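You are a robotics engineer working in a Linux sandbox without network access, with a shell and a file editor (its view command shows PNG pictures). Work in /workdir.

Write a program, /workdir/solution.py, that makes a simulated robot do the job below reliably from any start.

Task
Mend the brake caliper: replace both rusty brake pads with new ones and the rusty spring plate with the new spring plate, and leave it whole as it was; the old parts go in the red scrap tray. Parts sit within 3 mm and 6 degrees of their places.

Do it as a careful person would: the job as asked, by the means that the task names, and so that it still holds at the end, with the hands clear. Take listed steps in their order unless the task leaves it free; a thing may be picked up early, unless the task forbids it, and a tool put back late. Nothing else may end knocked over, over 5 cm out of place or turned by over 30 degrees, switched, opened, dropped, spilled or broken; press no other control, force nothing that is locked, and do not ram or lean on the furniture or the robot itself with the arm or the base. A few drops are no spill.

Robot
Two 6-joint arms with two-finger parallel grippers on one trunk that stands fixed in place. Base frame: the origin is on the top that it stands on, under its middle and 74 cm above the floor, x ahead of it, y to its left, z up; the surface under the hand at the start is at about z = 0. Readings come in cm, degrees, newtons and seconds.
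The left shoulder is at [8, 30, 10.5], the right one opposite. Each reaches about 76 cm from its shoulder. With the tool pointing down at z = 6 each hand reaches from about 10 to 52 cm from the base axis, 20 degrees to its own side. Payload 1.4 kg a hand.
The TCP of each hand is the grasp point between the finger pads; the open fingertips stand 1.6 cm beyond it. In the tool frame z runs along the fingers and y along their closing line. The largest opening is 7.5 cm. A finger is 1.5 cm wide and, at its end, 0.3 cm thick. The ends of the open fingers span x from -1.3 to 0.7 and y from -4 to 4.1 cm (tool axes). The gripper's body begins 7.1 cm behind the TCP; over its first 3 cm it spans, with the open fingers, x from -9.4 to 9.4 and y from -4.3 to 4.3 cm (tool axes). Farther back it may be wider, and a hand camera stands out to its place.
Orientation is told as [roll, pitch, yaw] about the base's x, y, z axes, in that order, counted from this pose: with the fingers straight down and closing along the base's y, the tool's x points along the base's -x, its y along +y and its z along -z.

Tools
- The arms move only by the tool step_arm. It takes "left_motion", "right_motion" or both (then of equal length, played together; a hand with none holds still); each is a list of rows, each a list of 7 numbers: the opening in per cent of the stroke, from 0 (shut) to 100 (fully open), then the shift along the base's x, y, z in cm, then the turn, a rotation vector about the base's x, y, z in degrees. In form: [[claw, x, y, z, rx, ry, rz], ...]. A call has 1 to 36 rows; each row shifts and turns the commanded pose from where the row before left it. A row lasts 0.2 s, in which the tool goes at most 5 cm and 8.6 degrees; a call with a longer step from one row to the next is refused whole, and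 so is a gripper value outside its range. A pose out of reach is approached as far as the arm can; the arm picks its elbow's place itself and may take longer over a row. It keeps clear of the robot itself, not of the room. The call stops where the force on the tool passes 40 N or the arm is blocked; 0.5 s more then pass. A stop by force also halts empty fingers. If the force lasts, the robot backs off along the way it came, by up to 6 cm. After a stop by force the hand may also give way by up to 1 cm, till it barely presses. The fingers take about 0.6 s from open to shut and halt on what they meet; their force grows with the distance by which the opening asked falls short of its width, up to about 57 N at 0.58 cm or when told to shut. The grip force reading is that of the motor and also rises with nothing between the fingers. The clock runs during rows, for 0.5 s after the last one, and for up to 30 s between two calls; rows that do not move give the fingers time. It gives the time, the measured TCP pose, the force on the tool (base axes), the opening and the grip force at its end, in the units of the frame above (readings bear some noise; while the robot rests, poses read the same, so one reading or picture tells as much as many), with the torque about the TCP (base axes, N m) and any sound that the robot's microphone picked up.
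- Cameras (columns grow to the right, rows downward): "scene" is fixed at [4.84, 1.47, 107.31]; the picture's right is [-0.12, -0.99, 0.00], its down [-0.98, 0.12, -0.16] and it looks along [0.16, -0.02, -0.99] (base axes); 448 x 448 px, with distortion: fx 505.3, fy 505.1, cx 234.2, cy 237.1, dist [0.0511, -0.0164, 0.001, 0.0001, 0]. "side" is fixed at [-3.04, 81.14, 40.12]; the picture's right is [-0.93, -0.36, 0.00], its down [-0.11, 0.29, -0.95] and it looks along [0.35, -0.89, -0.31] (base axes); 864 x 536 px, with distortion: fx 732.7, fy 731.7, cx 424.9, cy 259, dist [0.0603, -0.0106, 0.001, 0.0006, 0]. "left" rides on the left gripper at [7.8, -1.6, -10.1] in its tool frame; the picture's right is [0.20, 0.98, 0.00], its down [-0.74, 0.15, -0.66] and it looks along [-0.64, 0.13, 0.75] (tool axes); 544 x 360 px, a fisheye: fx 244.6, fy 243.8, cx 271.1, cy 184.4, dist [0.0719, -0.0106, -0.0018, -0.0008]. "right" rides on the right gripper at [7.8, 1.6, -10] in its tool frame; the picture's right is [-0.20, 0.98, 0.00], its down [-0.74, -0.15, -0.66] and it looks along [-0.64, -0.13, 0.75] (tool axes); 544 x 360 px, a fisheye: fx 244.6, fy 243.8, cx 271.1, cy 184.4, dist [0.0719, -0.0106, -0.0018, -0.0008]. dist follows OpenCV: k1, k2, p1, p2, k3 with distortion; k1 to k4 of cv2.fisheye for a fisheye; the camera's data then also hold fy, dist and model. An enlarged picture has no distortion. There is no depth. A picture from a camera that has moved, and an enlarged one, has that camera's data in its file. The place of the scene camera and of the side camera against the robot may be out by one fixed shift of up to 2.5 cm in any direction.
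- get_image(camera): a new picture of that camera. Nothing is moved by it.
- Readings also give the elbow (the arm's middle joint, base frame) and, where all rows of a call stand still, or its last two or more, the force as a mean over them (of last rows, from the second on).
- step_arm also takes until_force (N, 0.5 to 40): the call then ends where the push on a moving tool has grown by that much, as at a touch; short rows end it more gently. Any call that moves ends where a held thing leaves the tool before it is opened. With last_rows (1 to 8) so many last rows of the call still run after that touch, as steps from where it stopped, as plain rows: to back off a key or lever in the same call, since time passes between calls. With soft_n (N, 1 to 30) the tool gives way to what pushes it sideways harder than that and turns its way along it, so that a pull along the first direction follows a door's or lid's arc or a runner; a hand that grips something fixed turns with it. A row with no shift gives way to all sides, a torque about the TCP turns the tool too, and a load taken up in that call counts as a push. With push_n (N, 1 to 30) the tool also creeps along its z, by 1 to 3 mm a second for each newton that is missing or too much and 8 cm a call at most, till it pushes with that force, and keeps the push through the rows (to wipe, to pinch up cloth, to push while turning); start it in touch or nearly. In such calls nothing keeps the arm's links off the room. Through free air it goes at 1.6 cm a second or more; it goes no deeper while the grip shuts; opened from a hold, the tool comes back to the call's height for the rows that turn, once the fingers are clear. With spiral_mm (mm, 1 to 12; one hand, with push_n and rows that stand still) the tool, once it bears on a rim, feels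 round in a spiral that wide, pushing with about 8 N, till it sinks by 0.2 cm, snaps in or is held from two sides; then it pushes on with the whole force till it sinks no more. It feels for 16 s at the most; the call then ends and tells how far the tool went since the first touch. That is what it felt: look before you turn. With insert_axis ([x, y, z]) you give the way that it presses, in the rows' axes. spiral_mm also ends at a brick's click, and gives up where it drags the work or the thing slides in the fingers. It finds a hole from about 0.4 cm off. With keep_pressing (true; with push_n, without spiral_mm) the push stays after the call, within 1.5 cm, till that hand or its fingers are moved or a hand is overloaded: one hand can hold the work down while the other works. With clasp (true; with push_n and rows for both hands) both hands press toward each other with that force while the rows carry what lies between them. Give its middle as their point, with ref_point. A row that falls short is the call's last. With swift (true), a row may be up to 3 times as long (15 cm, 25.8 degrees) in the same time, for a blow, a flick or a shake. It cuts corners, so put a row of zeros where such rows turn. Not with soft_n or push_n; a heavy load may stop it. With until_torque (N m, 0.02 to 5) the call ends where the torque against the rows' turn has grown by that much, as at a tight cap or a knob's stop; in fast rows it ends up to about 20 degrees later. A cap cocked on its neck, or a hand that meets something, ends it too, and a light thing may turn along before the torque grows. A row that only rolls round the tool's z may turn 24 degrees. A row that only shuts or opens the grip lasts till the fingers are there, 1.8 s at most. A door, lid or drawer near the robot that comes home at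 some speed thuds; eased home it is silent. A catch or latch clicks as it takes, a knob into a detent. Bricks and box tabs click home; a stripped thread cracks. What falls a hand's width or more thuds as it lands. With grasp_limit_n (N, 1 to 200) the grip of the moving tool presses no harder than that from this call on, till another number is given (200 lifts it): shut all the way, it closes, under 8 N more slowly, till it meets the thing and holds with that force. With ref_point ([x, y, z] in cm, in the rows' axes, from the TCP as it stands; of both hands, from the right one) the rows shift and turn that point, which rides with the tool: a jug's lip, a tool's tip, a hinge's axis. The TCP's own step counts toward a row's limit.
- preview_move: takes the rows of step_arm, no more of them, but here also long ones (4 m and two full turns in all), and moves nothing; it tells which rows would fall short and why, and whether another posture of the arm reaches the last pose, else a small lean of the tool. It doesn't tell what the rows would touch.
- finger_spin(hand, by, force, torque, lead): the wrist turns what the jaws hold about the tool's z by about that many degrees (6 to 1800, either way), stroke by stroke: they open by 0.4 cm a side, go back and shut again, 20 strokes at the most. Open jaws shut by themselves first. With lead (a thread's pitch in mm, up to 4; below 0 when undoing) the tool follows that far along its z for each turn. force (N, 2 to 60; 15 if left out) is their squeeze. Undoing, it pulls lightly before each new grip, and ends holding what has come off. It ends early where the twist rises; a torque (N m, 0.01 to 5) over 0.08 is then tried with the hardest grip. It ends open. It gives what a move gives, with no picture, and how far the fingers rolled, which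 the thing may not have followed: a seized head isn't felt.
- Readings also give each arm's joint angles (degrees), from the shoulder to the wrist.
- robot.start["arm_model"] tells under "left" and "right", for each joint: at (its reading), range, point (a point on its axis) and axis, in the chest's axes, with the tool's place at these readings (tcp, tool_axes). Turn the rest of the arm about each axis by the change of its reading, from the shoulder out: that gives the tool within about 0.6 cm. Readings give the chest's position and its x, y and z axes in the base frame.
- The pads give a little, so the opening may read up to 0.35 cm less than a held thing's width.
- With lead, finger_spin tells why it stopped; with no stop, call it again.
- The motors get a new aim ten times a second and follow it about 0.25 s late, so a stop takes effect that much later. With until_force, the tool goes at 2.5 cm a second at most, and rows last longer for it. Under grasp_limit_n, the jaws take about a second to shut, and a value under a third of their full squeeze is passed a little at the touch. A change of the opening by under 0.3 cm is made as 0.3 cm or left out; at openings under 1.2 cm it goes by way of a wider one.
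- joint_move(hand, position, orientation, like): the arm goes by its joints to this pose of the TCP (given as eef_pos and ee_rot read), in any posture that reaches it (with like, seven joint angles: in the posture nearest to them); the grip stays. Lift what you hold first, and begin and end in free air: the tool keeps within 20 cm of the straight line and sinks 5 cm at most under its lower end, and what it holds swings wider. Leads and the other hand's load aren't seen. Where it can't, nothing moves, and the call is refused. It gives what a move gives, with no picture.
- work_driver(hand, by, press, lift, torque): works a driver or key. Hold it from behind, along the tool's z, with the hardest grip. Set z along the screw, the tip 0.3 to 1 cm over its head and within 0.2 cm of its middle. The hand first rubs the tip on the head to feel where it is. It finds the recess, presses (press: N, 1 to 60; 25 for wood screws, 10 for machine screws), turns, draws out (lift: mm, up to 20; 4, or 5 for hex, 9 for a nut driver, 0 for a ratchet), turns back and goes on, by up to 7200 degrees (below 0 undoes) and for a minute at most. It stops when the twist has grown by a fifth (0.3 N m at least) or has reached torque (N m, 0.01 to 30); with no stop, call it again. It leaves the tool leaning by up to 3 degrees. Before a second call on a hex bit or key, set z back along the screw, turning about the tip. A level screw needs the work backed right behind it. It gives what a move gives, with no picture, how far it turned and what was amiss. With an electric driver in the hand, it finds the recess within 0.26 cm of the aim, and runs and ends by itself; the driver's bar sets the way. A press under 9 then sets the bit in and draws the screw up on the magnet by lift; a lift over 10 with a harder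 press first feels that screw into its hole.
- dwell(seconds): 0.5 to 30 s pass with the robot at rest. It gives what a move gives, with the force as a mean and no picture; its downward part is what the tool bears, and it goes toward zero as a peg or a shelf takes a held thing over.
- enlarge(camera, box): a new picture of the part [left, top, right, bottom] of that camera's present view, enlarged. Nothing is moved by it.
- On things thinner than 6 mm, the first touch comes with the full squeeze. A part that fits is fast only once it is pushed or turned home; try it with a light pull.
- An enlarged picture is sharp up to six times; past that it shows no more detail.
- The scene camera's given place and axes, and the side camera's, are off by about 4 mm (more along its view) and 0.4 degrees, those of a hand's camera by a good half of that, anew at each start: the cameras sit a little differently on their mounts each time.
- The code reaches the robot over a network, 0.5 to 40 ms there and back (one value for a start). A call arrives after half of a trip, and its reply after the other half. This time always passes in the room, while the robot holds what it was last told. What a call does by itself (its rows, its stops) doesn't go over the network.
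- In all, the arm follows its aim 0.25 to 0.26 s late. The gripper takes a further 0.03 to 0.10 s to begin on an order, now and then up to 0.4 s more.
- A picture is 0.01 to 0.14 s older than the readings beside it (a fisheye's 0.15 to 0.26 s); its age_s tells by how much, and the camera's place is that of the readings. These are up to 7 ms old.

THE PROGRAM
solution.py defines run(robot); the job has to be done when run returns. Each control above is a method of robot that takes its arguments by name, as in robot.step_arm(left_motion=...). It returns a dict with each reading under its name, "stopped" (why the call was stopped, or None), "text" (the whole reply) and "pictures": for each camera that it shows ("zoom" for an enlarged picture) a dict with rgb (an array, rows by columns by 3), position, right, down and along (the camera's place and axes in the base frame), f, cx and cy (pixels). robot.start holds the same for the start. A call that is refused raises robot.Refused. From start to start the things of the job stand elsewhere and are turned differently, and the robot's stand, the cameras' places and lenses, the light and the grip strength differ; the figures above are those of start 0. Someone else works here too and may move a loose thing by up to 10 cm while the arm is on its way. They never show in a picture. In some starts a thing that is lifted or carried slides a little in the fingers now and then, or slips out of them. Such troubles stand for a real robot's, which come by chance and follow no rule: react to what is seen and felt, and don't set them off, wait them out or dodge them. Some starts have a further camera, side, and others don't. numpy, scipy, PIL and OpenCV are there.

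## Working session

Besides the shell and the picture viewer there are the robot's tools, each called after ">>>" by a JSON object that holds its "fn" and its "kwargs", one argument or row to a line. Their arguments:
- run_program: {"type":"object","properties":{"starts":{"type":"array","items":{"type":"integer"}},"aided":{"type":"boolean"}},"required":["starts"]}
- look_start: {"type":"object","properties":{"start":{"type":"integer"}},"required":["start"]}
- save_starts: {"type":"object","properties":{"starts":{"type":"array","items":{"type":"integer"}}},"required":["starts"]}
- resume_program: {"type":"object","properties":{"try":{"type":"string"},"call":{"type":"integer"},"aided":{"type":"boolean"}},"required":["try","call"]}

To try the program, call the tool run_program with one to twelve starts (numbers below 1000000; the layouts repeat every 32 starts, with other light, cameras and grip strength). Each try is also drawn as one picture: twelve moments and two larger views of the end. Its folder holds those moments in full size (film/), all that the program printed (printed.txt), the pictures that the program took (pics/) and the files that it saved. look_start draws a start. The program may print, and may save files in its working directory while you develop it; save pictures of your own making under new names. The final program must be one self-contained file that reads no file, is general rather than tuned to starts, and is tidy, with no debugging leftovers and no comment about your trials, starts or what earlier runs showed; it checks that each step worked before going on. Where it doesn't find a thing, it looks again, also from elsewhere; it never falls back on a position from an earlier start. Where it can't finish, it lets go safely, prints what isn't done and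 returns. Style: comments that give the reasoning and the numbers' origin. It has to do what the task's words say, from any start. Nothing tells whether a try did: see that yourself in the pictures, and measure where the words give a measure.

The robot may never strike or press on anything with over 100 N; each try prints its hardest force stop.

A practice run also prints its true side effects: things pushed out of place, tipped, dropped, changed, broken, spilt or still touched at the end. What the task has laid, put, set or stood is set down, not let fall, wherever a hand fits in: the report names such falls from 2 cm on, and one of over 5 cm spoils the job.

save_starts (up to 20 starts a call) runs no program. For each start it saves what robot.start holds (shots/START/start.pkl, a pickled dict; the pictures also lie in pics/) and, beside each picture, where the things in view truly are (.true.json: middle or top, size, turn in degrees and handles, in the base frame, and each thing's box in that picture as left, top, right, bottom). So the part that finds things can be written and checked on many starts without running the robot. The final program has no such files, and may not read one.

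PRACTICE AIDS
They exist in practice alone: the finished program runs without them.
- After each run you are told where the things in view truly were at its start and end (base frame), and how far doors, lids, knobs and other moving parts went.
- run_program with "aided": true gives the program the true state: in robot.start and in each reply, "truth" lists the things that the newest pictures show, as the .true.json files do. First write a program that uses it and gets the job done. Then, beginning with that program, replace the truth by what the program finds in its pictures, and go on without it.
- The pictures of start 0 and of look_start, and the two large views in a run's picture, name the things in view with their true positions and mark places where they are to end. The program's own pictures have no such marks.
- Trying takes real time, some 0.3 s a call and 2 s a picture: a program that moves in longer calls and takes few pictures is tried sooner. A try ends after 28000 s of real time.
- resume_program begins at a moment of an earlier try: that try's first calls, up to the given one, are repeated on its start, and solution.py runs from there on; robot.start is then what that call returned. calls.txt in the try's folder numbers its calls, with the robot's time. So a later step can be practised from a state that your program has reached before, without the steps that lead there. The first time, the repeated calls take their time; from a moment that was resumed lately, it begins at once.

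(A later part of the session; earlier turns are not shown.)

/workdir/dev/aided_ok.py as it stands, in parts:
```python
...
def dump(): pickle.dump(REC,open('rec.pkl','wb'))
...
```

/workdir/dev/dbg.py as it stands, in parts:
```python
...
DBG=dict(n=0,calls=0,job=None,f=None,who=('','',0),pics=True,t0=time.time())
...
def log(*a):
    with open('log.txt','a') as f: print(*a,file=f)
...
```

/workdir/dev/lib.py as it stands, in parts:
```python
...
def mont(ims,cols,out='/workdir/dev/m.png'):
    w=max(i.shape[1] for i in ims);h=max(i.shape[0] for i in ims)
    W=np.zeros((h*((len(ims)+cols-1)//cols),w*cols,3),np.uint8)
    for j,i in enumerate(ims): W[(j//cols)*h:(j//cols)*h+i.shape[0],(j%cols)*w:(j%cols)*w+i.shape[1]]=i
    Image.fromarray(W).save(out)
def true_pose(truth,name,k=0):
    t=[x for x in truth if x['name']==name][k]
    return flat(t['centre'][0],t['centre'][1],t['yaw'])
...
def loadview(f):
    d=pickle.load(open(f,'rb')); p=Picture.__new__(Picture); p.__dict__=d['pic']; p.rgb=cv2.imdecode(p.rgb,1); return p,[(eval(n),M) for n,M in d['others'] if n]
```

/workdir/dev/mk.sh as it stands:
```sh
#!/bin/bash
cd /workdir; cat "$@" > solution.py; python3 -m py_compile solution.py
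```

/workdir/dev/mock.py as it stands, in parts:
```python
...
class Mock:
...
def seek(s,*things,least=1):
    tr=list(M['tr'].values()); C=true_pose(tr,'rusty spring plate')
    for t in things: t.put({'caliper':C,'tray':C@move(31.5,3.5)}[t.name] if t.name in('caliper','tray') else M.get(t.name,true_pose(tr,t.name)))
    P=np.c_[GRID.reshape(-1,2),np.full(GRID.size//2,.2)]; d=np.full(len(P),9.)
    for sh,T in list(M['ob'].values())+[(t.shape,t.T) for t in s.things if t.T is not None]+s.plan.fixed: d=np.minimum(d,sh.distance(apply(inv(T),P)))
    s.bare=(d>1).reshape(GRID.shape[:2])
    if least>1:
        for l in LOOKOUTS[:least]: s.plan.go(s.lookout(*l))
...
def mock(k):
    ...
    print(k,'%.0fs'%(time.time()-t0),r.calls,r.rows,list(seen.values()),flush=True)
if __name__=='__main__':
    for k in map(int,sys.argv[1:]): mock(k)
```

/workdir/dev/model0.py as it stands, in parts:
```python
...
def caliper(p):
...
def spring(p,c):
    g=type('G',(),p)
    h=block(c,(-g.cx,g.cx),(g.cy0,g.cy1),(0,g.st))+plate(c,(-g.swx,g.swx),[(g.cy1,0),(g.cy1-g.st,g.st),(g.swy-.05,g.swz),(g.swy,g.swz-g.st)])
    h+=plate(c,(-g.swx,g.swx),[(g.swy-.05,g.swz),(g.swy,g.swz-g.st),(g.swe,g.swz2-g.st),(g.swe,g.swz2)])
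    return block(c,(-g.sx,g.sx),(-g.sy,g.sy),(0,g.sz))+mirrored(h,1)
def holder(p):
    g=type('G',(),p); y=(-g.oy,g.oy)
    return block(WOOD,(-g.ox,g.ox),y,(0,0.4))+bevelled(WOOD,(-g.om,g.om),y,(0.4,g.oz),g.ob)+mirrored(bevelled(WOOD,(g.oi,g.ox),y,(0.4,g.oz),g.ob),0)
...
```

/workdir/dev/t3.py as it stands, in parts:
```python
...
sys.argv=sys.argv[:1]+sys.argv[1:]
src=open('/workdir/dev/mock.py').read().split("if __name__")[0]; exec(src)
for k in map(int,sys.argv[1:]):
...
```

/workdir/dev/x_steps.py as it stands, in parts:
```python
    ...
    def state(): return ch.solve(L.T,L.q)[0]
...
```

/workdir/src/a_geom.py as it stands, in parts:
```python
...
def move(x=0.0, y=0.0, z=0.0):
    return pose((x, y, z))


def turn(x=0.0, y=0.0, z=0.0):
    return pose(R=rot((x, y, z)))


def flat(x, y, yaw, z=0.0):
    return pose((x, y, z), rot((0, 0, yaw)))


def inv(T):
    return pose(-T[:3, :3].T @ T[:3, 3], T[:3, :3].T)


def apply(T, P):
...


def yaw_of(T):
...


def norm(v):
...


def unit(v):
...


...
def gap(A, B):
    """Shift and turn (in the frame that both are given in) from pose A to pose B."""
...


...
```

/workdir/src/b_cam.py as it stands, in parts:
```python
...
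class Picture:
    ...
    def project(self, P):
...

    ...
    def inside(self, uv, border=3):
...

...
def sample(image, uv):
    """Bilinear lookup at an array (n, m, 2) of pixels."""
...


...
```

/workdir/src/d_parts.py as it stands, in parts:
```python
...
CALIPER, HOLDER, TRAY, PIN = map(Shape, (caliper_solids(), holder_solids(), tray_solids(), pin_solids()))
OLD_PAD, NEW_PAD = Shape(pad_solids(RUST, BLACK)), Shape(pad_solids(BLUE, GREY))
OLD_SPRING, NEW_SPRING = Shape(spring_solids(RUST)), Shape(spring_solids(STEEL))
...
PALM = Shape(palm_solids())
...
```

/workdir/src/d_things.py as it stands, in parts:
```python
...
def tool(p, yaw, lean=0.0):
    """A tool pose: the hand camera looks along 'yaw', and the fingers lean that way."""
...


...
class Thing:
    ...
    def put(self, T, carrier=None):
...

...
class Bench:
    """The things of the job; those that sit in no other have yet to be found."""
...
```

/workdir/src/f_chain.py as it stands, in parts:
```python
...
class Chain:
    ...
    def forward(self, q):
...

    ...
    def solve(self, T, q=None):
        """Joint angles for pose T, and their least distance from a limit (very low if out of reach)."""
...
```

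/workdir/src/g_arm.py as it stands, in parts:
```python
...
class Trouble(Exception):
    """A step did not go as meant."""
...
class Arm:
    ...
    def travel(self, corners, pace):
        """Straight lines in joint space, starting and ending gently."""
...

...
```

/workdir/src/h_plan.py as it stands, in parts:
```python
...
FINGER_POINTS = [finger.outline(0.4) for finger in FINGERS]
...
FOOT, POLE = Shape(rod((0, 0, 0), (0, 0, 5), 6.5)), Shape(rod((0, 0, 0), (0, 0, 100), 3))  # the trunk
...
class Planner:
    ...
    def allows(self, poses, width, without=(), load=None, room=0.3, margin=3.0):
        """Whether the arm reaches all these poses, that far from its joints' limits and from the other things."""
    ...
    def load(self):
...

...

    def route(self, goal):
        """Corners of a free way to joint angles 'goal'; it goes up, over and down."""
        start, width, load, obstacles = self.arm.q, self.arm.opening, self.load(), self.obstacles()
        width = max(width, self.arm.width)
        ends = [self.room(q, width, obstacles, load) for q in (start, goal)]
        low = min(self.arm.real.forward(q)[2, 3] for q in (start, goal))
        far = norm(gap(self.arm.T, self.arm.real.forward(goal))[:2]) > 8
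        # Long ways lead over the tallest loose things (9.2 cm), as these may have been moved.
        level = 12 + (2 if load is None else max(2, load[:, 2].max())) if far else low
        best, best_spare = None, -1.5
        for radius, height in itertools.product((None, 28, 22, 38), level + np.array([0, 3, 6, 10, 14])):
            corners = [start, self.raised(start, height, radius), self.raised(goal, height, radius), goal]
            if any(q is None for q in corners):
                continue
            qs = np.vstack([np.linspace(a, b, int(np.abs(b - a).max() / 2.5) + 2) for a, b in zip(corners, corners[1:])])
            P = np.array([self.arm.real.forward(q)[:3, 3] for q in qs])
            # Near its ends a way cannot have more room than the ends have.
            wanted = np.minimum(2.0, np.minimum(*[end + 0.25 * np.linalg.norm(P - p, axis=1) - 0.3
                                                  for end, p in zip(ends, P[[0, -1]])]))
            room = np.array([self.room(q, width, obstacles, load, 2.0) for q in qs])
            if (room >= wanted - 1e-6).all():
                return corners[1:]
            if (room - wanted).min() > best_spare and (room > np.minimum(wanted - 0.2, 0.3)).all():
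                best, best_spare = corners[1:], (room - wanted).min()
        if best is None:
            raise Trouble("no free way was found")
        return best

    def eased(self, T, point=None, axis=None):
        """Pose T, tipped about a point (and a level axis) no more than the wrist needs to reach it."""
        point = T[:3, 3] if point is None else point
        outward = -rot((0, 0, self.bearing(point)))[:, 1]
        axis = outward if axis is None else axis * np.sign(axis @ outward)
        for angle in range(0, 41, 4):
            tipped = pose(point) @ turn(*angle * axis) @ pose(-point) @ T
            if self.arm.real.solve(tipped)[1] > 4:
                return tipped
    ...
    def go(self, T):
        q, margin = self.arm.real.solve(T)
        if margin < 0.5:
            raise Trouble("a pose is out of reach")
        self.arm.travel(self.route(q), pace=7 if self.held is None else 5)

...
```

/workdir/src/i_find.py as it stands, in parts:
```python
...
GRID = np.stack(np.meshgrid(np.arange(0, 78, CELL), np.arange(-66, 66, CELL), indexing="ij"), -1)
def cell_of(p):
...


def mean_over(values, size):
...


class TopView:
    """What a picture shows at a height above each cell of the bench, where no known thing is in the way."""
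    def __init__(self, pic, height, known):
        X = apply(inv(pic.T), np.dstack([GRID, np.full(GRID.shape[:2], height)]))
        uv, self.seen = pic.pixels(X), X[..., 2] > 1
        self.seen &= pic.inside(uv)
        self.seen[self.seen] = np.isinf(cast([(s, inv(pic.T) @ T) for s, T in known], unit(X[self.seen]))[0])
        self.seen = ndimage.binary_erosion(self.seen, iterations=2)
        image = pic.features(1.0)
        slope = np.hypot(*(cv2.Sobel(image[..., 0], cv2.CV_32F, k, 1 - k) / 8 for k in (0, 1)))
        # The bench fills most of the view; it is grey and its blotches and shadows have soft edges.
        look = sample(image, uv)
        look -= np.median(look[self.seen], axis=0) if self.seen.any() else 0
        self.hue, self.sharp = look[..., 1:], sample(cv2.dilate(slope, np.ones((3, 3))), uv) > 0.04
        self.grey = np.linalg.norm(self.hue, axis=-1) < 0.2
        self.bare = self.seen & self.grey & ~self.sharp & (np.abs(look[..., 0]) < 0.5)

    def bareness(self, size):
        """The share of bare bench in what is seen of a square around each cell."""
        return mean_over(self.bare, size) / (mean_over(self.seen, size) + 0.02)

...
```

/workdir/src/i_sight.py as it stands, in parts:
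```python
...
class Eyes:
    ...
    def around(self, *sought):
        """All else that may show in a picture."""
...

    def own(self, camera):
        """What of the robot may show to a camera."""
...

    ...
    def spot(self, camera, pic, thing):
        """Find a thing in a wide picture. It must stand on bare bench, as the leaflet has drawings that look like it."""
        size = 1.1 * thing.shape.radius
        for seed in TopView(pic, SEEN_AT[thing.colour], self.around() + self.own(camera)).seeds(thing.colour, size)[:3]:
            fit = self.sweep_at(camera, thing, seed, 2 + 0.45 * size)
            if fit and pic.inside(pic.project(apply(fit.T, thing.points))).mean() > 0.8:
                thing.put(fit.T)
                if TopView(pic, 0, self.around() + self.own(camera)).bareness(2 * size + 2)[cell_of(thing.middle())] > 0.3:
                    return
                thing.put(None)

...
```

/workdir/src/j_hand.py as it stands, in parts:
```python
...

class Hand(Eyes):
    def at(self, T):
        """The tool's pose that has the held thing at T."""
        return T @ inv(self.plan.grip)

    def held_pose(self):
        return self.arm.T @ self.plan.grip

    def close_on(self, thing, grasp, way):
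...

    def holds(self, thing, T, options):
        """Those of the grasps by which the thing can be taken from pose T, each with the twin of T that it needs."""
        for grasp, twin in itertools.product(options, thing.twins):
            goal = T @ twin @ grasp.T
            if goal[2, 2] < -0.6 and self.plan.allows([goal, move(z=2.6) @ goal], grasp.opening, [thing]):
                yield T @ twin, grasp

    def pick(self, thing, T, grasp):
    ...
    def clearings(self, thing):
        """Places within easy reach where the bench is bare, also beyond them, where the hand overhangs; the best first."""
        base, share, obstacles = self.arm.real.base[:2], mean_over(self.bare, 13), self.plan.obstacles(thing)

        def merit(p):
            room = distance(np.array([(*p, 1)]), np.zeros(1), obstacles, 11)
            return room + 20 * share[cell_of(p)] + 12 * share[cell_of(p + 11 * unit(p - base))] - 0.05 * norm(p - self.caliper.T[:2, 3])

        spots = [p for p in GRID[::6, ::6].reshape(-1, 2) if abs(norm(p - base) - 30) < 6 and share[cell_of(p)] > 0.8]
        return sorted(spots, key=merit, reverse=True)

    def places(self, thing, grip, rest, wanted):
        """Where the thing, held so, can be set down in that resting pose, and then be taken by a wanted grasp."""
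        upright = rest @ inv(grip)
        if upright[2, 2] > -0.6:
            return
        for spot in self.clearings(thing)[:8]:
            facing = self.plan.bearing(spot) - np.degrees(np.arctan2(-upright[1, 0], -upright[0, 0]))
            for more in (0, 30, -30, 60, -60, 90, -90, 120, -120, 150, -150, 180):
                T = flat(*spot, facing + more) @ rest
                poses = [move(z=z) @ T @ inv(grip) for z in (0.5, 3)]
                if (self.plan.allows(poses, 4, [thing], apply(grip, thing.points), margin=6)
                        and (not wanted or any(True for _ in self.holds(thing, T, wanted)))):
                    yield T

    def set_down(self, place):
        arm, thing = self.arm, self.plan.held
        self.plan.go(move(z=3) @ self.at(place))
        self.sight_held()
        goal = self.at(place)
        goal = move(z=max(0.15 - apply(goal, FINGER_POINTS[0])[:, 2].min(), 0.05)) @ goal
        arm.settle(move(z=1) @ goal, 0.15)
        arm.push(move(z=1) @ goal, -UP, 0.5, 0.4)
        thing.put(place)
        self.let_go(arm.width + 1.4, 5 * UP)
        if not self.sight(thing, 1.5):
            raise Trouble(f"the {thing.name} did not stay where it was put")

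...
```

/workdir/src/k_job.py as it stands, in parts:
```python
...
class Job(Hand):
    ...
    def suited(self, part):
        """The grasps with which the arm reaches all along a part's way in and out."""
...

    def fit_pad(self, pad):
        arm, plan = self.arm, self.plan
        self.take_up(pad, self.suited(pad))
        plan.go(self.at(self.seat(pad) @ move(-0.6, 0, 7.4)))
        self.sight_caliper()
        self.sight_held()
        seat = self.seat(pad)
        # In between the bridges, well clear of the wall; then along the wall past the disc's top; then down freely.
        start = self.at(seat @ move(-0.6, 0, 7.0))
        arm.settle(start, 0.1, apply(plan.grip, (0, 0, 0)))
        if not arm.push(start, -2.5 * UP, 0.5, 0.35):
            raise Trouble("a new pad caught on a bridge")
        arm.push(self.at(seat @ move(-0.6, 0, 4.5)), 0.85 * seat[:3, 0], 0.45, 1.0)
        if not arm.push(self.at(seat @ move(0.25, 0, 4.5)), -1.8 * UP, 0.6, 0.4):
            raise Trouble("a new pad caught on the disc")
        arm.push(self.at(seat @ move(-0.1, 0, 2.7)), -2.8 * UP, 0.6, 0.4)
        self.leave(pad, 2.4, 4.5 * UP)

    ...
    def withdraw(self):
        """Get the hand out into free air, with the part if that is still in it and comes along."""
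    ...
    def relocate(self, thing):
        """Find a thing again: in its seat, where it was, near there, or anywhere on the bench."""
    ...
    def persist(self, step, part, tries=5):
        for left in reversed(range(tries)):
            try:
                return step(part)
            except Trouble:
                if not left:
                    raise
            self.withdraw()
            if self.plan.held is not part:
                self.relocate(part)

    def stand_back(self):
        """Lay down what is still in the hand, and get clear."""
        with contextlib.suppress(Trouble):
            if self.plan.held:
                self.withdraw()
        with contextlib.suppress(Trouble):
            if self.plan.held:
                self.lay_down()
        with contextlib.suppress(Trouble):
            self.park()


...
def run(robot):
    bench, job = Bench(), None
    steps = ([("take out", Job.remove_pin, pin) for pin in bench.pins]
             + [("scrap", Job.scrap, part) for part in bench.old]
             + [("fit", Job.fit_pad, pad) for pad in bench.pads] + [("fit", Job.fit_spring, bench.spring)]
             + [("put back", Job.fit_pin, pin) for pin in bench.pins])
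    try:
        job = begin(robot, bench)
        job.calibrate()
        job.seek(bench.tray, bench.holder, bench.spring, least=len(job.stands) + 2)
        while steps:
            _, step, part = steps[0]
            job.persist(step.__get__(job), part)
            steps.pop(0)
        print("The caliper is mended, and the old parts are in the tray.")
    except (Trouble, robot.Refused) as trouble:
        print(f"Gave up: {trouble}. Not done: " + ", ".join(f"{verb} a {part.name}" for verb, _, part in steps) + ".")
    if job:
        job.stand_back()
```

View /workdir/dev/m.png

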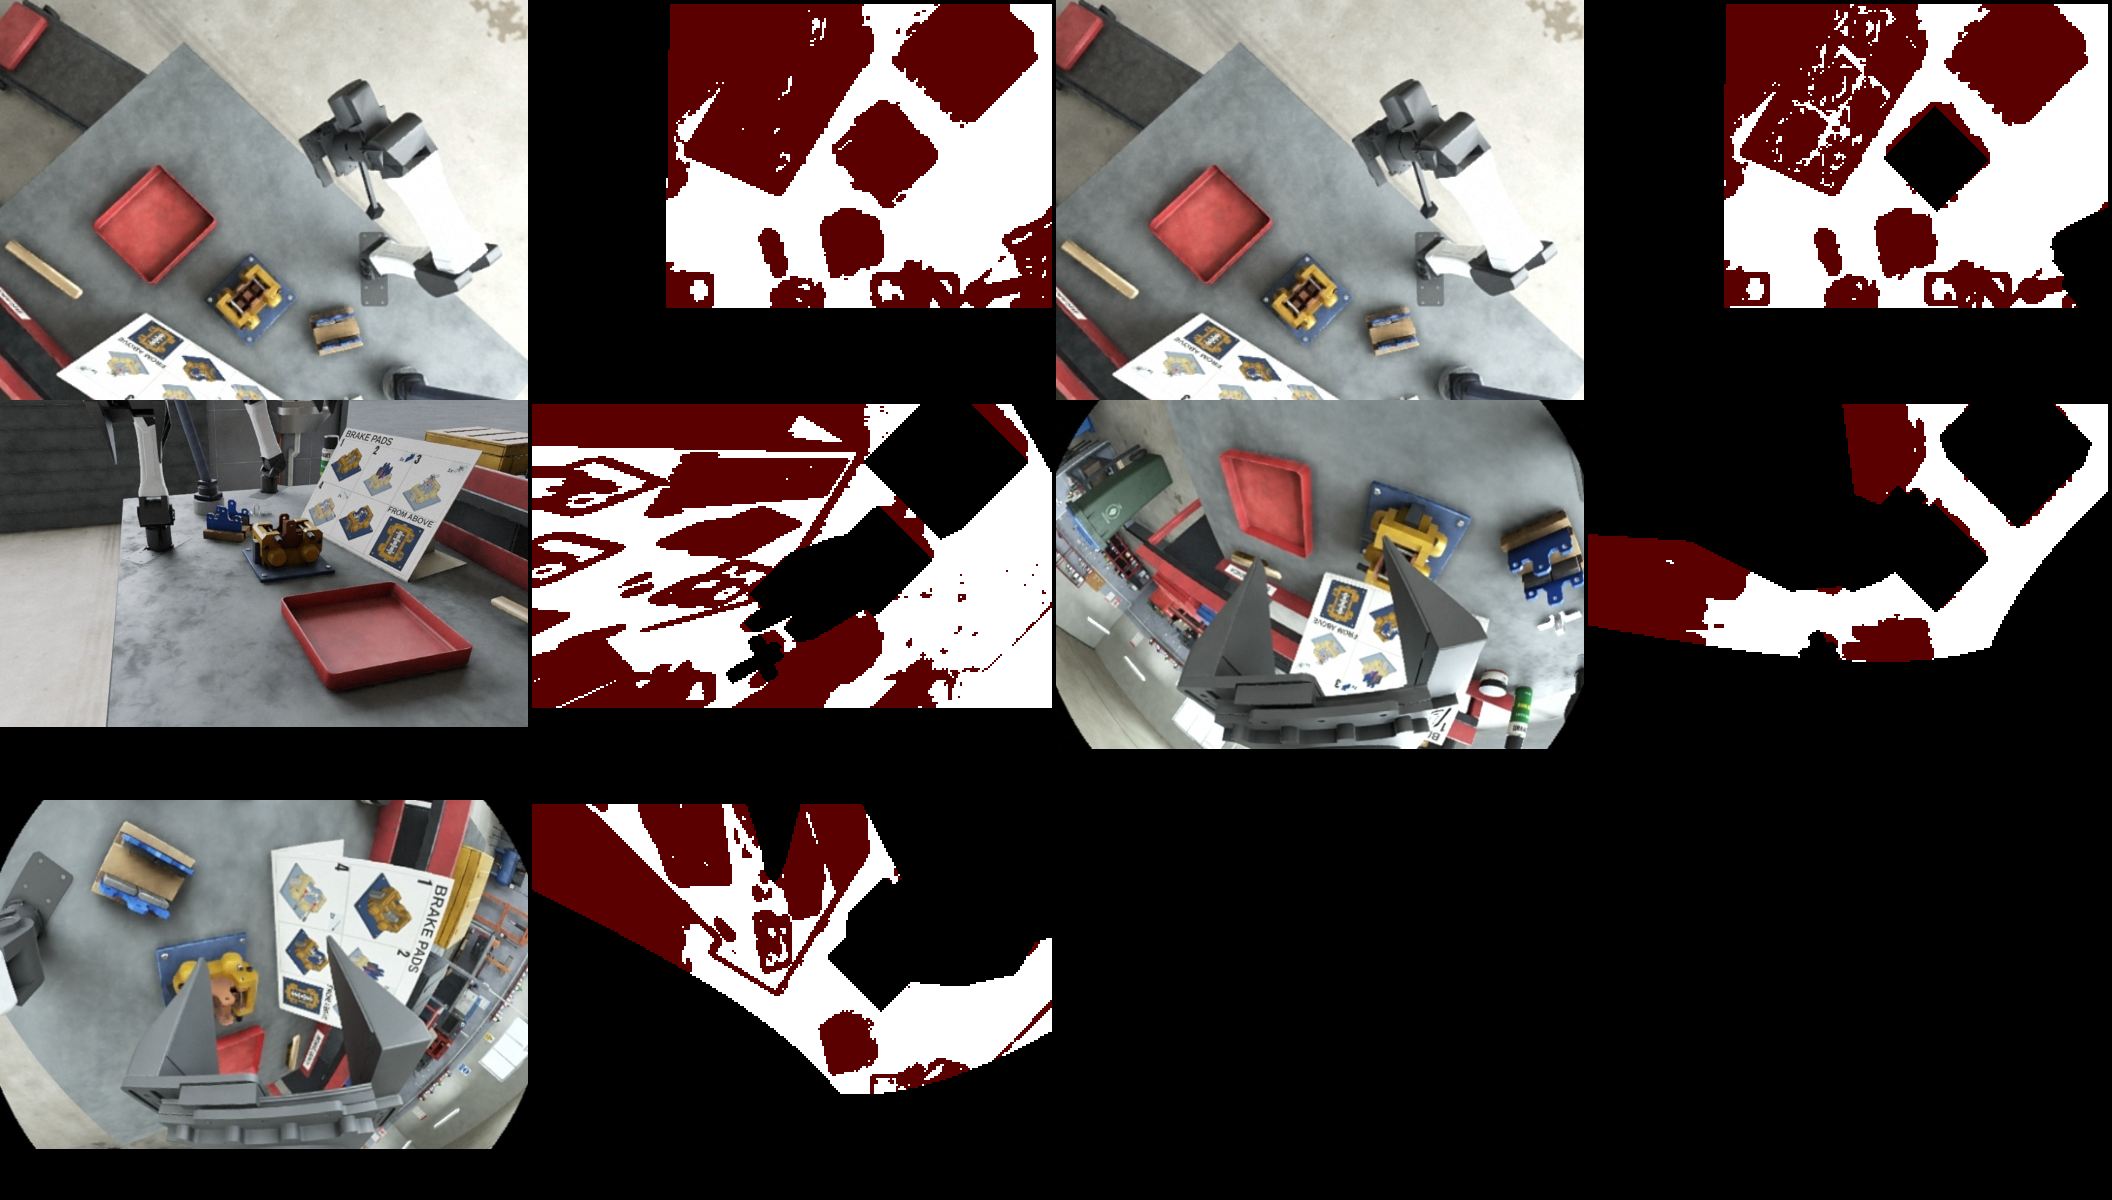

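```bash
cd /workdir && cat > dev/t7.py <<'E'
exec(open('/workdir/dev/mock.py').read().replace("__name__=='__main__'","0"))
r=Mock(17); b=Bench(); j=Job(r,'right',b)
b.caliper.put(flat(37.9,-22.3,-45)); b.tray.put(flat(62.7,-42.1,135)); b.holder.put(flat(15.8,-13.7,-76)); b.spring.put(flat(14.3,5,-68))
for f in sorted(glob.glob('runs/025_start113/f*_view.pkl'))[1:]:
    p,k=loadview(f); j.bare|=TopView(p,0,k).bare
f=pickle.load(open('runs/025_start113/f029_PIN.pkl','rb')); G=inv(f['tool'])@f['T']; pin=b.pins[0]
j.plan.held,j.plan.grip=pin,G; print(G); print(j.arm.real.base)
c=j.clearings(pin); print(len(c),np.array(c[:12]).tolist())
up=pin.rests[0]@inv(G); print(up)
for T in j.places(pin,G,pin.rests[0],()): print(T[:2,3],yaw_of(T),any(True for _ in j.holds(pin,T,pin.proper)))
E
python3 dev/t7.py; grep -h -A1 'set_down ' runs/025_start*/log.txt | grep -B1 travel | grep -v '^--' | paste - - | cut -c1-90 | head -40
```

```text
[[-0.96 -0.   -0.29  1.24]
 [-0.    1.    0.    0.02]
 [ 0.29  0.   -0.96  0.13]
 [ 0.    0.    0.    1.  ]]
[  6.02 -30.     6.41]
64 [[27.0, -42.0], [30.0, -45.0], [27.0, -45.0], [33.0, -48.0], [30.0, -48.0], [30.0, -42.0], [27.0, -48.0], [33.0, -51.0], [24.0, -48.0], [30.0, -51.0], [33.0, -45.0], [36.0, -48.0]]
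[[-0.94 -0.    0.34  4.27]
 [-0.    1.    0.   -0.02]
 [-0.34 -0.   -0.94  1.18]
 [ 0.    0.    0.    1.  ]]
===== set_down  #79 279s	    go        travel H [-24.43  11.24   3.65] e [-0.18  0.04  0.0
===== set_down  #114 328s	    go        travel H [ 18.07 -21.15   3.65] e [-0.08  0.    0.
===== set_down  #226 463s	    go        travel H [ 10.03 -29.42   2.88] e [-0.03  0.24 -0.
===== set_down  #290 547s	    go        travel H [ 11.23 -29.83   2.95] e [-0.27  0.2  -0.
===== set_down  #79 296s	    go        travel H [-42.02   2.41   3.58] e [ 0.1  -0.19 -0.0
===== set_down  #118 354s	    go        travel H [-45.82  -7.03   3.59] e [ 0.14 -0.21 -0.
===== set_down  #239 505s	    go        travel H [-37.28   5.55   2.92] e [-0.12  0.1  -0.
===== set_down  #298 576s	    go        travel H [-37.09   6.95   3.06] e [-0.06  0.04  0.
===== set_down  #77 279s	    go        travel H [  9.57 -21.08   3.61] e [-0.06 -0.06 -0.0
===== set_down  #113 326s	    go        travel H [ 11.55 -33.1    3.66] e [-0.09 -0.07  0.
===== set_down  #79 275s	    go        travel H [-43.67  -4.91   3.59] e [-0.14 -0.1  -0.0
===== set_down  #115 330s	    go        travel H [-30.1    2.21   3.81] e [-0.05  0.07  0.
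===== set_down  #77 259s	    go        travel H [-42.99  -4.37   3.65] e [ 0.07 -0.2   0.0
===== set_down  #115 318s	    go        travel H [-38.81   8.25   3.61] e [ 0.32 -0.19 -0.
===== set_down  #305 543s	    go        travel H [  3.96 -15.62   3.14] e [-0.06  0.26  0.
===== set_down  #79 280s	    go        travel H [-43.31   7.37   3.65] e [-0.26 -0.01  0.0
===== set_down  #118 336s	    go        travel H [-46.87  -8.33   3.57] e [ 0.15  0.07 -0.
===== set_down  #228 480s	    go        travel H [-35.36   7.28   3.1 ] e [-0.09  0.14  0.
===== set_down  #295 560s	    go        travel H [ -0.29 -16.42   2.96] e [-0.11  0.04 -0.
===== set_down  #319 590s	    go        travel H [ -0.2  -16.51   2.99] e [ 0.01 -0.03 -0.
===== set_down  #340 609s	    go        travel H [ -0.19 -16.46   2.97] e [ 0.02  0.03 -0.
===== set_down  #408 679s	    go        travel H [  0.51 -16.36   3.04] e [-0.01 -0.12  0.
===== set_down  #77 271s	    go        travel H [-36.88   7.61   3.73] e [-0.17 -0.03  0.1
===== set_down  #113 323s	    go        travel H [-46.87  -2.02   3.76] e [-0.1  -0.01  0.
===== set_down  #231 461s	    go        travel H [  8.94 -16.39   2.84] e [ 0.09 -0.18 -0.
===== set_down  #107 331s	    go        travel H [-22.92  11.     3.65] e [ 0.   -0.14  0.
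===== set_down  #79 296s	    go        travel H [-35.67  11.32   3.7 ] e [-0.19 -0.02  0.0
===== set_down  #118 349s	    go        travel H [-46.02  -7.74   3.6 ] e [ 0.18 -0.08 -0.
===== set_down  #237 500s	    go        travel H [-28.48  -1.3    2.91] e [-0.14  0.07 -0.
===== set_down  #299 573s	    go        travel H [-28.39   0.04   3.02] e [ 0.03 -0.03  0.
===== set_down  #93 375s	    go        travel H [-35.64  11.99   3.71] e [-0.1  -0.19  0.0
===== set_down  #127 424s	    go        travel H [  4.26 -17.21   3.44] e [-0.21 -0.06 -0.
===== set_down  #88 339s	    go        travel H [-45.92  -2.46   3.61] e [ 0.07  0.08 -0.0
===== set_down  #124 391s	    go        travel H [-22.74  10.32   3.78] e [-0.1   0.04  0.
```

```bash
cd /workdir && grep -n -B22 -A12 'no free way' runs/025_start118/log.txt | cut -c1-150; grep -h '^  ->' runs/025_start118/log.txt | cut -c1-200
```

```text
194-===== fit_pad new pad #218 447s
195-===== pick new pad   #218 447s
196-    go        travel T [-20.9    1.73  12.96] e [-0.05  0.09  0.17] [ 0.3 -0.1  0. ] f [1. 5. 2.] w 2.4  #219
197-  f044_NEW_PAD sight 0.66 770 [-0.06 -0.35  0.18 -0.14  0.02 -0.75]
198-    settle    glide  T [-21.07   1.96  11.1 ] e [-0.16 -0.01  0.03] [ 0.2 -0.  -0.2] f [-0. -1.  3.] w 2.4  #222
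199-    settle    glide  T [-21.05   2.16  11.09] e [-0.14  0.2   0.01] [ 0.2  0.  -0.1] f [-1. -5. -3.] w 2.4  #223
200-    settle    glide  T [-20.97   1.99  11.08] e [-0.06  0.03  0.  ] [ 0.1 -0.  -0. ] f [-0.  6.  2.] w 2.4  #224
201-    close_on  push   T [-20.98   1.86   9.66] e [-0.04 -0.12 -0.12] [-0.5 -0.1  0.1] f [-0. -0.  2.] w 2.4  #225
202-    close_on  push   T [-20.9    1.92   8.36] e [ 0.01 -0.04 -0.12] [-0.4 -0.  -0.2] f [-0. -0.  3.] w 2.4  #226
203-    pick      rise   H [-21.26   2.49   0.99] e [ 0.06  0.03 -0.13] [ 0.  -0.  -0.1] f [-1.  0. -7.] w 0.49  #228
204-    pick      rise   H [-21.3    2.46   1.84] e [ 0.01 -0.01 -0.03] [ 0.1 -0.1 -0. ] f [ 1.  0. -7.] w 0.49  #229
205-    pick      rise   H [-21.26   2.45   2.51] e [ 0.06 -0.02 -0.12] [ 0.1  0.  -0.1] f [-0.  1. -7.] w 0.49  #230
206-    pick      rise   H [-21.34   2.68   3.46] e [-0.04  0.19  0.09] [ 0.3 -0.1  0.1] f [ 1. -5. -6.] w 0.49  #231
207-===== set_down  #231 461s
208-    go        travel H [  8.94 -16.39   2.84] e [ 0.09 -0.18 -0.16] [ 0.4 -0.7  0.1] f [ 8.  2. -1.] w 0.49  #233
209-  f045_NEW_PAD sight_held 0.59 644 [ 0.02 -0.06  0.12 -0.52 -0.07 -0.11]
210-    settle    glide  H [  8.75 -16.37   0.96] e [-0.03 -0.09 -0.09] [-0.1 -0.2  0. ] f [-1.  0. -0.] w 0.49  #236
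211-    set_down  push   H [  8.93 -16.36   0.42] e [ 0.16 -0.08 -0.13] [-0.1 -0.2 -0.1] f [-2. -0. -1.] w 0.49  #237
212-    set_down  push   H [  9.05 -16.37   0.09] e [ 0.26 -0.09  0.04] [-0.1 -0.3 -0.1] f [-1. -1.  0.] w 0.49  #238
213-    let_go    glide  T [  9.44 -16.75  12.7 ] e [ 0.03 -0.13 -0.16] [-0.   0.  -0.2] f [ 0.  0. -4.] w 1.89  #240
214-  f046_NEW_PAD sight 0.62 714 [-0.32  0.25 -0.02 -0.33  0.03  0.07]
215-===== pick new pad   #242 483s
216:TROUBLE no free way was found @g,pick,go,route #242
217-===== withdraw #242 484s
218-    withdraw  rise   T [  9.4  -16.76  13.58] e [0.07 0.03 0.02] [-0.1  0.1 -0.1] f [-2. -0. -1.] w 2.38  #243
219-    withdraw  rise   T [  9.42 -16.7   14.26] e [ 0.08  0.09 -0.05] [-0.  -0.2  0. ] f [-4.  1. -3.] w 2.38  #244
220-    withdraw  rise   T [  9.37 -17.15  14.99] e [ 0.03 -0.36 -0.08] [-1.1  0.1 -0.4] f [7. 1. 3.] w 2.38  #245
221-    withdraw  rise   T [  9.44 -16.51  15.93] e [0.1  0.29 0.12] [ 1.2 -0.2  0.4] f [-6. -0. -4.] w 2.38  #246
222-TROUBLE a pose is out of reach @g,withdraw,rise,angles #246
223-===== stand_back #246 488s
224-    go        travel T [-41.2  -11.77  28.18] e [-0.31 -0.09  0.18] [ 0.2 -0.3 -0.2] f [-1.  2.  4.] w 2.38  #247
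  -> [('caliper', [32.4, 7.6, 2.0], -90)] [[0.0, 0.0, 0.0], [0.0, 0.0, 0.0]]
  -> [('caliper', [31.1, 6.5, 0.0], -90)] [[-1.2, -1.1, -1.9]]
  -> [('tray', [34.8, -24.8, 0.0], 90), ('pad holder', [34.6, 24.4, -0.2], 110), ('new spring plate', [21.1, 33.7, -0.1], 0)] [[-1.2, -1.1, -1.9]]
```

```bash
cd /workdir && python3 - <<'E'
import re
def sub(f,a,b):
    s=open(f).read(); assert s.count(a)==1,(f,a,s.count(a)); open(f,'w').write(s.replace(a,b))
# bare map
sub('src/i_find.py','''        look = sample(image, uv)
        look -= np.median(look[self.seen], axis=0) if self.seen.any() else 0
''','''        look, self.steep = sample(image, uv), -unit(X) @ pic.T[2, :3]
        if self.seen.any():
            look -= np.median(look[self.seen & (self.steep >= np.median(self.steep[self.seen]))], axis=0)
''')
sub('src/i_find.py','''    def bareness(self, size):''','''    def clear(self):
        """The largest unbroken bare stretch that is seen from above; edges cut the floor and the leaflet off from it."""
        labels, _ = ndimage.label(self.bare & (self.steep > 0.6))
        return labels == 1 + np.bincount(labels.ravel(), minlength=2)[1:].argmax()

    def bareness(self, size):''')
sub('src/i_sight.py','self.around() + self.own(camera)).bare\n','self.around() + self.own(camera)).clear()\n')
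E
cat > dev/t8.py <<'E'
exec(open('/workdir/dev/lib.py').read())
ims=[]
for d in sys.argv[1:]:
    B=np.zeros(GRID.shape[:2],bool); O=B.copy()
    fs=sorted(glob.glob(d+'/f*_view.pkl'))
    for f in fs[1:]:
        p,k=loadview(f); tv=TopView(p,0,k); B|=tv.clear(); O|=tv.bare
    p,k=loadview(fs[1]); uv=p.project(np.dstack([GRID,np.zeros(GRID.shape[:2])])); im=sample(p.rgb,uv); im[~p.inside(uv)]=0
    im[B]=im[B]*.5+(0,127,0); im[O&~B]=im[O&~B]*.7+(70,0,70); im[mean_over(B,13)>.8]=(0,200,255)
    ims.append(cv2.resize(im[::-1,::-1].copy(),None,fx=1.5,fy=1.5,interpolation=0))
mont(ims,4)
E
python3 dev/t8.py runs/025_* runs/024_start{67,73,80} runs/023_start37
```

```text
(no output)
```

View /workdir/dev/m.png

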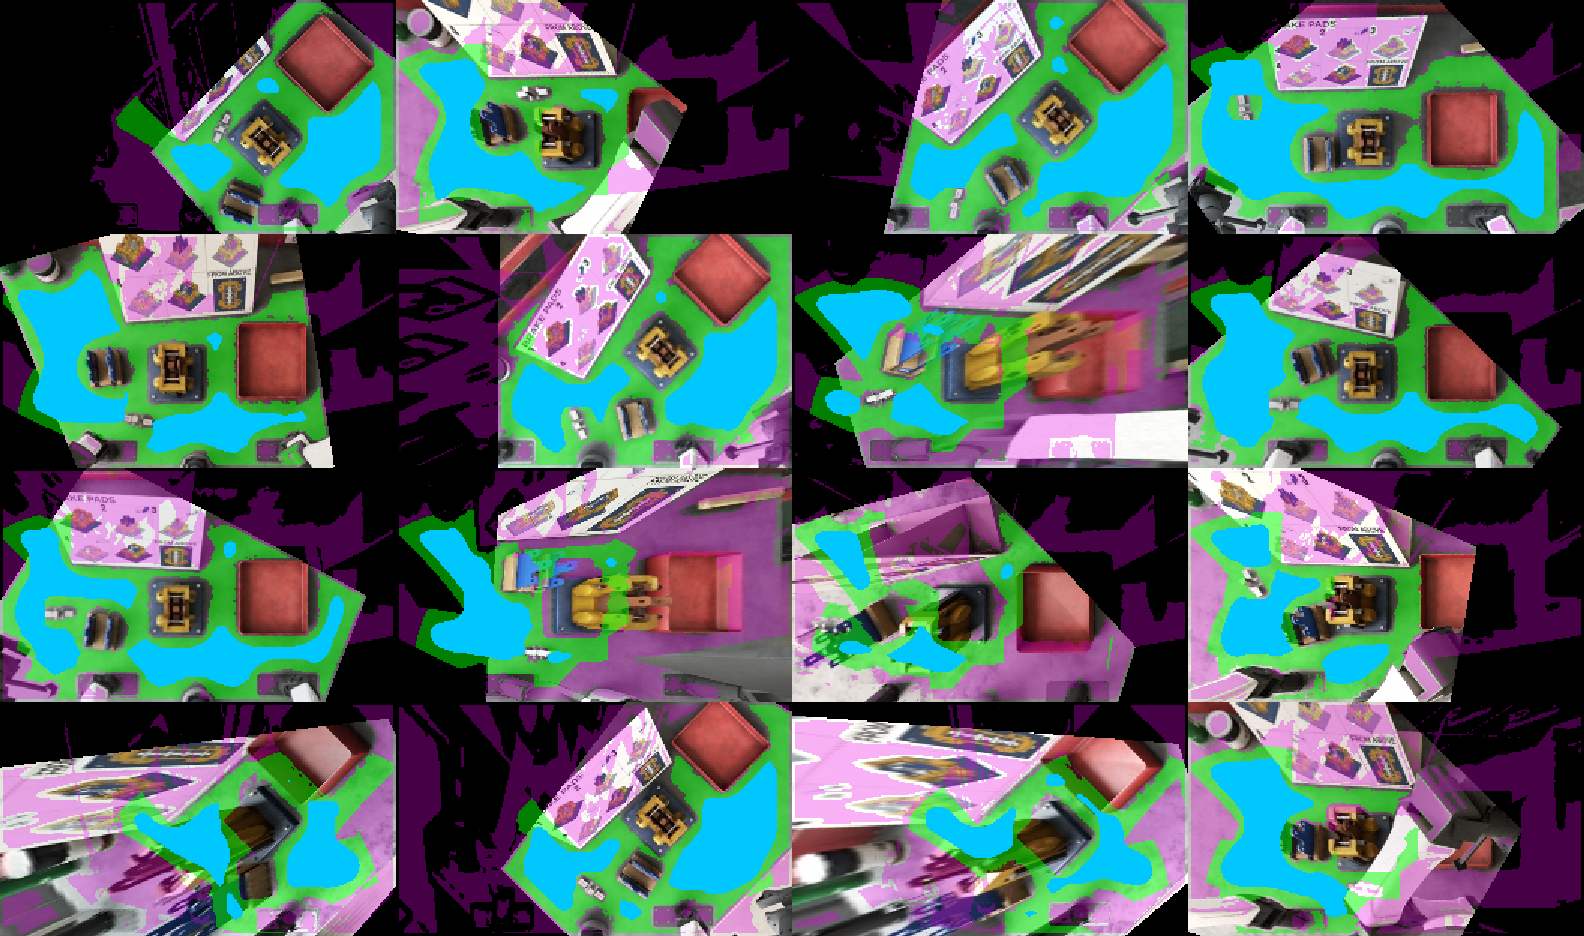

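```bash
cd /workdir && cat > dev/sub.py <<'E'
def sub(f,a,b):
    f='/workdir/'+f; s=open(f).read(); assert s.count(a)==1,(f,a,s.count(a)); open(f,'w').write(s.replace(a,b))
E
python3 - <<'E'
exec(open('dev/sub.py').read())
sub('src/j_hand.py','''    def holds(self, thing, T, options):
        """Those of the grasps by which the thing can be taken from pose T, each with the twin of T that it needs."""
        for grasp, twin in itertools.product(options, thing.twins):
            goal = T @ twin @ grasp.T
            if goal[2, 2] < -0.6 and self.plan.allows([goal, move(z=2.6) @ goal], grasp.opening, [thing]):
                yield T @ twin, grasp
''','''    def holds(self, thing, T, options, margin=3):
        """Those of the grasps by which the thing can be taken from pose T, each with the twin of T that it needs."""
        for grasp, twin in itertools.product(options, thing.twins):
            goal = T @ twin @ grasp.T
            if goal[2, 2] < -0.6 and self.plan.allows([goal, move(z=2.6) @ goal], grasp.opening, [thing], margin=margin):
                yield T @ twin, grasp

    def can_hold(self, thing, T, options):
        """With some reach to spare, as things never come to lie just as planned."""
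        return any(self.holds(thing, T, options, margin=8))
''')
sub('src/j_hand.py','''        for spot in self.clearings(thing)[:8]:''','''        for spot in self.clearings(thing)[:16]:''')
sub('src/j_hand.py','''                poses = [move(z=z) @ T @ inv(grip) for z in (0.5, 3)]
                if (self.plan.allows(poses, 4, [thing], apply(grip, thing.points), margin=6)
                        and (not wanted or any(True for _ in self.holds(thing, T, wanted)))):
''','''                poses = [move(z=z) @ landing(T @ inv(grip)) for z in (0.3, 3)]
                if (self.plan.allows(poses, 4, [thing], apply(grip, thing.points), margin=6)
                        and (not wanted or self.can_hold(thing, T, wanted))):
''')
sub('src/j_hand.py','''        goal = self.at(place)
        goal = move(z=max(0.15 - apply(goal, FINGER_POINTS[0])[:, 2].min(), 0.05)) @ goal
''','''        goal = landing(self.at(place))
''')
sub('src/j_hand.py','''class Hand(Eyes):''','''def landing(T):
    """The tool's pose T, lifted as far as keeps the fingertips off the bench."""
    return move(z=max(0.15 - apply(T, FINGER_POINTS[0])[:, 2].min(), 0.05)) @ T


class Hand(Eyes):''')
sub('src/j_hand.py','share[cell_of(p)] > 0.8]','share[cell_of(p)] > 0.75]')
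sub('src/k_job.py','least=len(job.stands) + 2','least=len(job.stands) + 5')
sub('src/k_job.py','''    def fit_pad(self, pad):
        arm, plan = self.arm, self.plan
''','''    def share_out_pads(self):
        """The full holder looks the same both ways round; take it the way that spares turning its pads about."""
        holder, pads, T = self.bench.holder, self.bench.pads, self.bench.holder.T

        def merit(twin):
            holder.put(T @ twin)
            return sum(self.can_hold(pad, pad.T, self.suited(pad)) for pad in pads)

        if all(pad.carrier is holder for pad in pads):
            holder.put(T @ max(holder.twins, key=merit))

    def fit_pad(self, pad):
        arm, plan = self.arm, self.plan
        self.share_out_pads()
''')
sub('src/k_job.py','''            self.withdraw()
            if self.plan.held is not part:
                self.relocate(part)
''','''            with contextlib.suppress(Trouble):
                self.withdraw()
            if self.plan.held is not part:
                self.relocate(part)
''')
sub('src/h_plan.py','''    def route(self, goal):
        """Corners of a free way to joint angles 'goal'; it goes up, over and down."""
        start, width, load, obstacles = self.arm.q, self.arm.opening, self.load(), self.obstacles()
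        width = max(width, self.arm.width)
''','''    def route(self, start, goal):
        """Corners of a free way between joint angles, or None; it goes up, over and down."""
        width, load, obstacles = max(self.arm.opening, self.arm.width), self.load(), self.obstacles()
''')
sub('src/h_plan.py','norm(gap(self.arm.T, self.arm.real.forward(goal))[:2]) > 8','norm(gap(*map(self.arm.real.forward, (start, goal)))[:2]) > 8')
sub('src/h_plan.py','''        if best is None:
            raise Trouble("no free way was found")
        return best
''','''        return best

    def detours(self, start, goal):
        """Free ways: the direct one, then those by way of a high pose where the hand has room to turn about."""
        yield self.route(start, goal)
        for bearing in (self.bearing(self.arm.real.forward(goal)[:3, 3]), 0):
            hub = self.arm.real.solve(flat(*self.arm.real.base[:2], bearing) @ tool((24, 0, 26), 0, 32))[0]
            there, back = self.route(start, hub), self.route(hub, goal)
            yield there and back and there + back
''')
sub('src/h_plan.py','''        self.arm.travel(self.route(q), pace=7 if self.held is None else 5)''','''        corners = next(filter(None, self.detours(self.arm.q, q)), None)
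        if corners is None:
            raise Trouble("no free way was found")
        self.arm.travel(corners, pace=7 if self.held is None else 5)''')
# mock: random twin of the holder
sub('dev/mock.py',"M.get(t.name,true_pose(tr,t.name)))","M.get(t.name,true_pose(tr,t.name)@turn(z=180*int(os.environ.get('TW',0)))))")
E
cat >> dev/dbg.py <<'E'
E
(TW=1 python3 dev/mock.py $(seq 0 15) > /tmp/a.txt &  TW=1 python3 dev/mock.py $(seq 16 31) > /tmp/b.txt; wait; cat /tmp/a.txt /tmp/b.txt)
```

```text
0 7s 269 1212 ['pin[33, 47]', 'pin[20, 54]', 'regrasp new spring plate']
1 7s 252 1111 ['pin[16, 0]', 'pin[39, 50]', 'remove_pin near leaflet 0.3', 'fit_pin near leaflet 1.5']
2 7s 254 1082 ['pin[29, 53]', 'pin[16, 0]']
3 5s 267 1073 ['pin[33, -43]', 'pin[23, -54]', 'regrasp new pad']
4 5s 252 1058 ['pin[29, -50]', 'pin[19, 6]']
5 7s 254 1155 ['pin[33, 43]', 'pin[23, 54]']
6 6s 253 1102 ['pin[30, 47]', 'pin[16, 0]']
7 6s 253 1167 ['pin[39, 50]', 'pin[26, 53]']
8 6s 252 1042 ['pin[33, -43]', 'pin[23, -54]', 'begin near leaflet 2.7']
9 5s 252 1026 ['pin[33, -43]', 'pin[23, -54]', 'begin near leaflet 0.0']
10 6s 254 1134 ['pin[26, 50]', 'pin[33, 37]']
11 6s 255 1134 ['pin[20, 54]', 'pin[16, 0]']
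12 5s 252 1029 ['pin[33, -43]', 'pin[23, -54]']
13 4s 253 1042 ['pin[33, -43]', 'pin[23, -54]', 'begin near caliper cle 2.9']
14 6s 256 1204 ['pin[33, 50]', 'pin[20, 54]']
15 6s 270 1223 ['pin[33, 50]', 'pin[20, 54]', 'regrasp new spring plate']
16 8s 253 1084 ['pin[29, -50]', 'pin[20, -54]']
17 5s 253 1048 ['pin[33, -43]', 'pin[23, -54]', 'begin near leaflet -1.5']
18 7s 255 1125 ['pin[26, 53]', 'pin[16, 0]']
19 7s 269 1236 ['pin[39, 50]', 'pin[23, 54]', 'regrasp new spring plate']
20 6s 252 1094 ['pin[33, -40]', 'pin[29, -53]']
21 6s 254 1150 ['pin[33, 43]', 'pin[23, 54]']
22 7s 269 1220 ['pin[39, 46]', 'pin[23, 54]', 'regrasp new spring plate']
23 6s 255 1187 ['pin[23, 54]', 'pin[35, 53]']
24 6s 254 1174 ['pin[33, 47]', 'pin[20, 54]', 'fit_spring near leaflet 2.7']
25 7s 253 1076 ['pin[33, -43]', 'pin[23, -54]', 'begin near leaflet -1.1']
26 6s 255 1116 ['pin[23, 54]', 'pin[16, 0]']
27 6s 254 1186 ['pin[33, 47]', 'pin[20, 54]']
28 6s 254 1130 ['pin[20, 54]', 'pin[16, 0]']
29 6s 254 1177 ['pin[30, 44]', 'pin[23, 54]']
30 6s 254 1164 ['pin[33, 43]', 'pin[23, 54]']
31 6s 252 1142 ['pin[33, 40]', 'pin[29, 53]']
```

```bash
cd /workdir && python3 - <<'E'
exec(open('dev/sub.py').read())
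sub('src/k_job.py','return sum(self.can_hold(pad, pad.T, self.suited(pad)) for pad in pads)','return sum(any(self.holds(pad, pad.T, self.suited(pad))) for pad in pads)')
sub('src/j_hand.py','''    def can_hold(self, thing, T, options):
        """With some reach to spare, as things never come to lie just as planned."""
        return any(self.holds(thing, T, options, margin=8))

''','')
sub('src/j_hand.py','''                if (self.plan.allows(poses, 4, [thing], apply(grip, thing.points), margin=6)
                        and (not wanted or self.can_hold(thing, T, wanted))):
''','''                # With some reach to spare, as things never come to lie just as planned.
                if (self.plan.allows(poses, 4, [thing], apply(grip, thing.points), margin=6)
                        and (not wanted or any(self.holds(thing, T, wanted, margin=8)))):
''')
E
cat > dev/state.py <<'E'

# ---- development only: the job's state as a file
import pickle, types
class _P(pickle.Pickler):
    def persistent_id(s,o):
        if type(o).__name__ in('_Counted','Mock'): return 'robot'
        if isinstance(o,Shape):
            for n in 'CALIPER HOLDER TRAY PIN OLD_PAD NEW_PAD OLD_SPRING NEW_SPRING PALM FOOT POLE'.split():
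                if globals()[n] is o: return n
        if isinstance(o,type) and globals().get(o.__name__) is o: return o.__name__
    def reducer_override(s,o):
        if isinstance(o,Picture) and o.rgb is not None:
            c=copy.copy(o); c.rgb=None; c._features={}; return c.__reduce_ex__(2)
        return NotImplemented
def dump_state(job,f): _P(open(f,'wb'),2).dump(job)
def load_state(f,robot=None):
    u=pickle.Unpickler(open(f,'rb')); u.persistent_load=lambda n: robot if n=='robot' else globals()[n]; return u.load()
E
cat >> dev/dbg.py <<'E'
_persist=Job.persist
def persist(self,step,part,*a):
    try: dump_state(self,'state_%03d.pkl'%DBG['calls'])
    except Exception as e: log('no state',repr(e))
    return _persist(self,step,part,*a)
Job.persist=persist
E
cat > dev/t9.py <<'E'
exec(open('/workdir/dev/mock.py').read().replace("__name__=='__main__'","0")); exec(open('/workdir/dev/state.py').read())
r=Mock(17); b=Bench(); j=Job(r,'right',b); dump_state(j,'/tmp/s.pkl'); k=load_state('/tmp/s.pkl',r); print(os.path.getsize('/tmp/s.pkl'),k.bench.pins[0].shape is PIN,k.arm.robot is r,type(k) is Job)
E
python3 dev/t9.py; TW=1 python3 dev/mock.py 3 19; dev/mk.sh src/*.py dev/state.py dev/dbg.py
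```

```text
172125 True True True
3 5s 267 1073 ['pin[33, -43]', 'pin[23, -54]', 'regrasp new pad']
19 6s 269 1236 ['pin[39, 50]', 'pin[23, 54]', 'regrasp new spring plate']
```

```bash
cd /workdir && TW=0 python3 dev/mock.py 3; cat > dev/t10.py <<'E'
exec(open('/workdir/dev/mock.py').read().replace("__name__=='__main__'","0"))
_s=Job.share_out_pads
def s(self):
    h=self.bench.holder; T=h.T
    for tw in h.twins:
        h.put(T@tw); print(h.T[:2,3],yaw_of(h.T),[(len(self.suited(p)),len(list(self.holds(p,p.T,self.suited(p)))),len(list(self.holds(p,p.T,p.proper)))) for p in self.bench.pads],file=sys.stderr)
    h.put(T); _s(self)
Job.share_out_pads=s
mock(3)
E
python3 dev/t10.py
```

```text
3 4s 268 1100 ['pin[33, -43]', 'pin[23, -54]', 'regrasp new pad']
3 4s 268 1100 ['pin[33, -43]', 'pin[23, -54]', 'regrasp new pad'][ 19.6 -19.7] -84.0 [(4, 0, 0), (5, 5, 5)]
[ 19.6 -19.7] 96.0 [(4, 0, 5), (5, 0, 0)]
[ 19.6 -19.7] -84.0 [(4, 4, 5), (5, 5, 5)]
[ 19.6 -19.7] 96.0 [(4, 4, 5), (5, 0, 0)]
```

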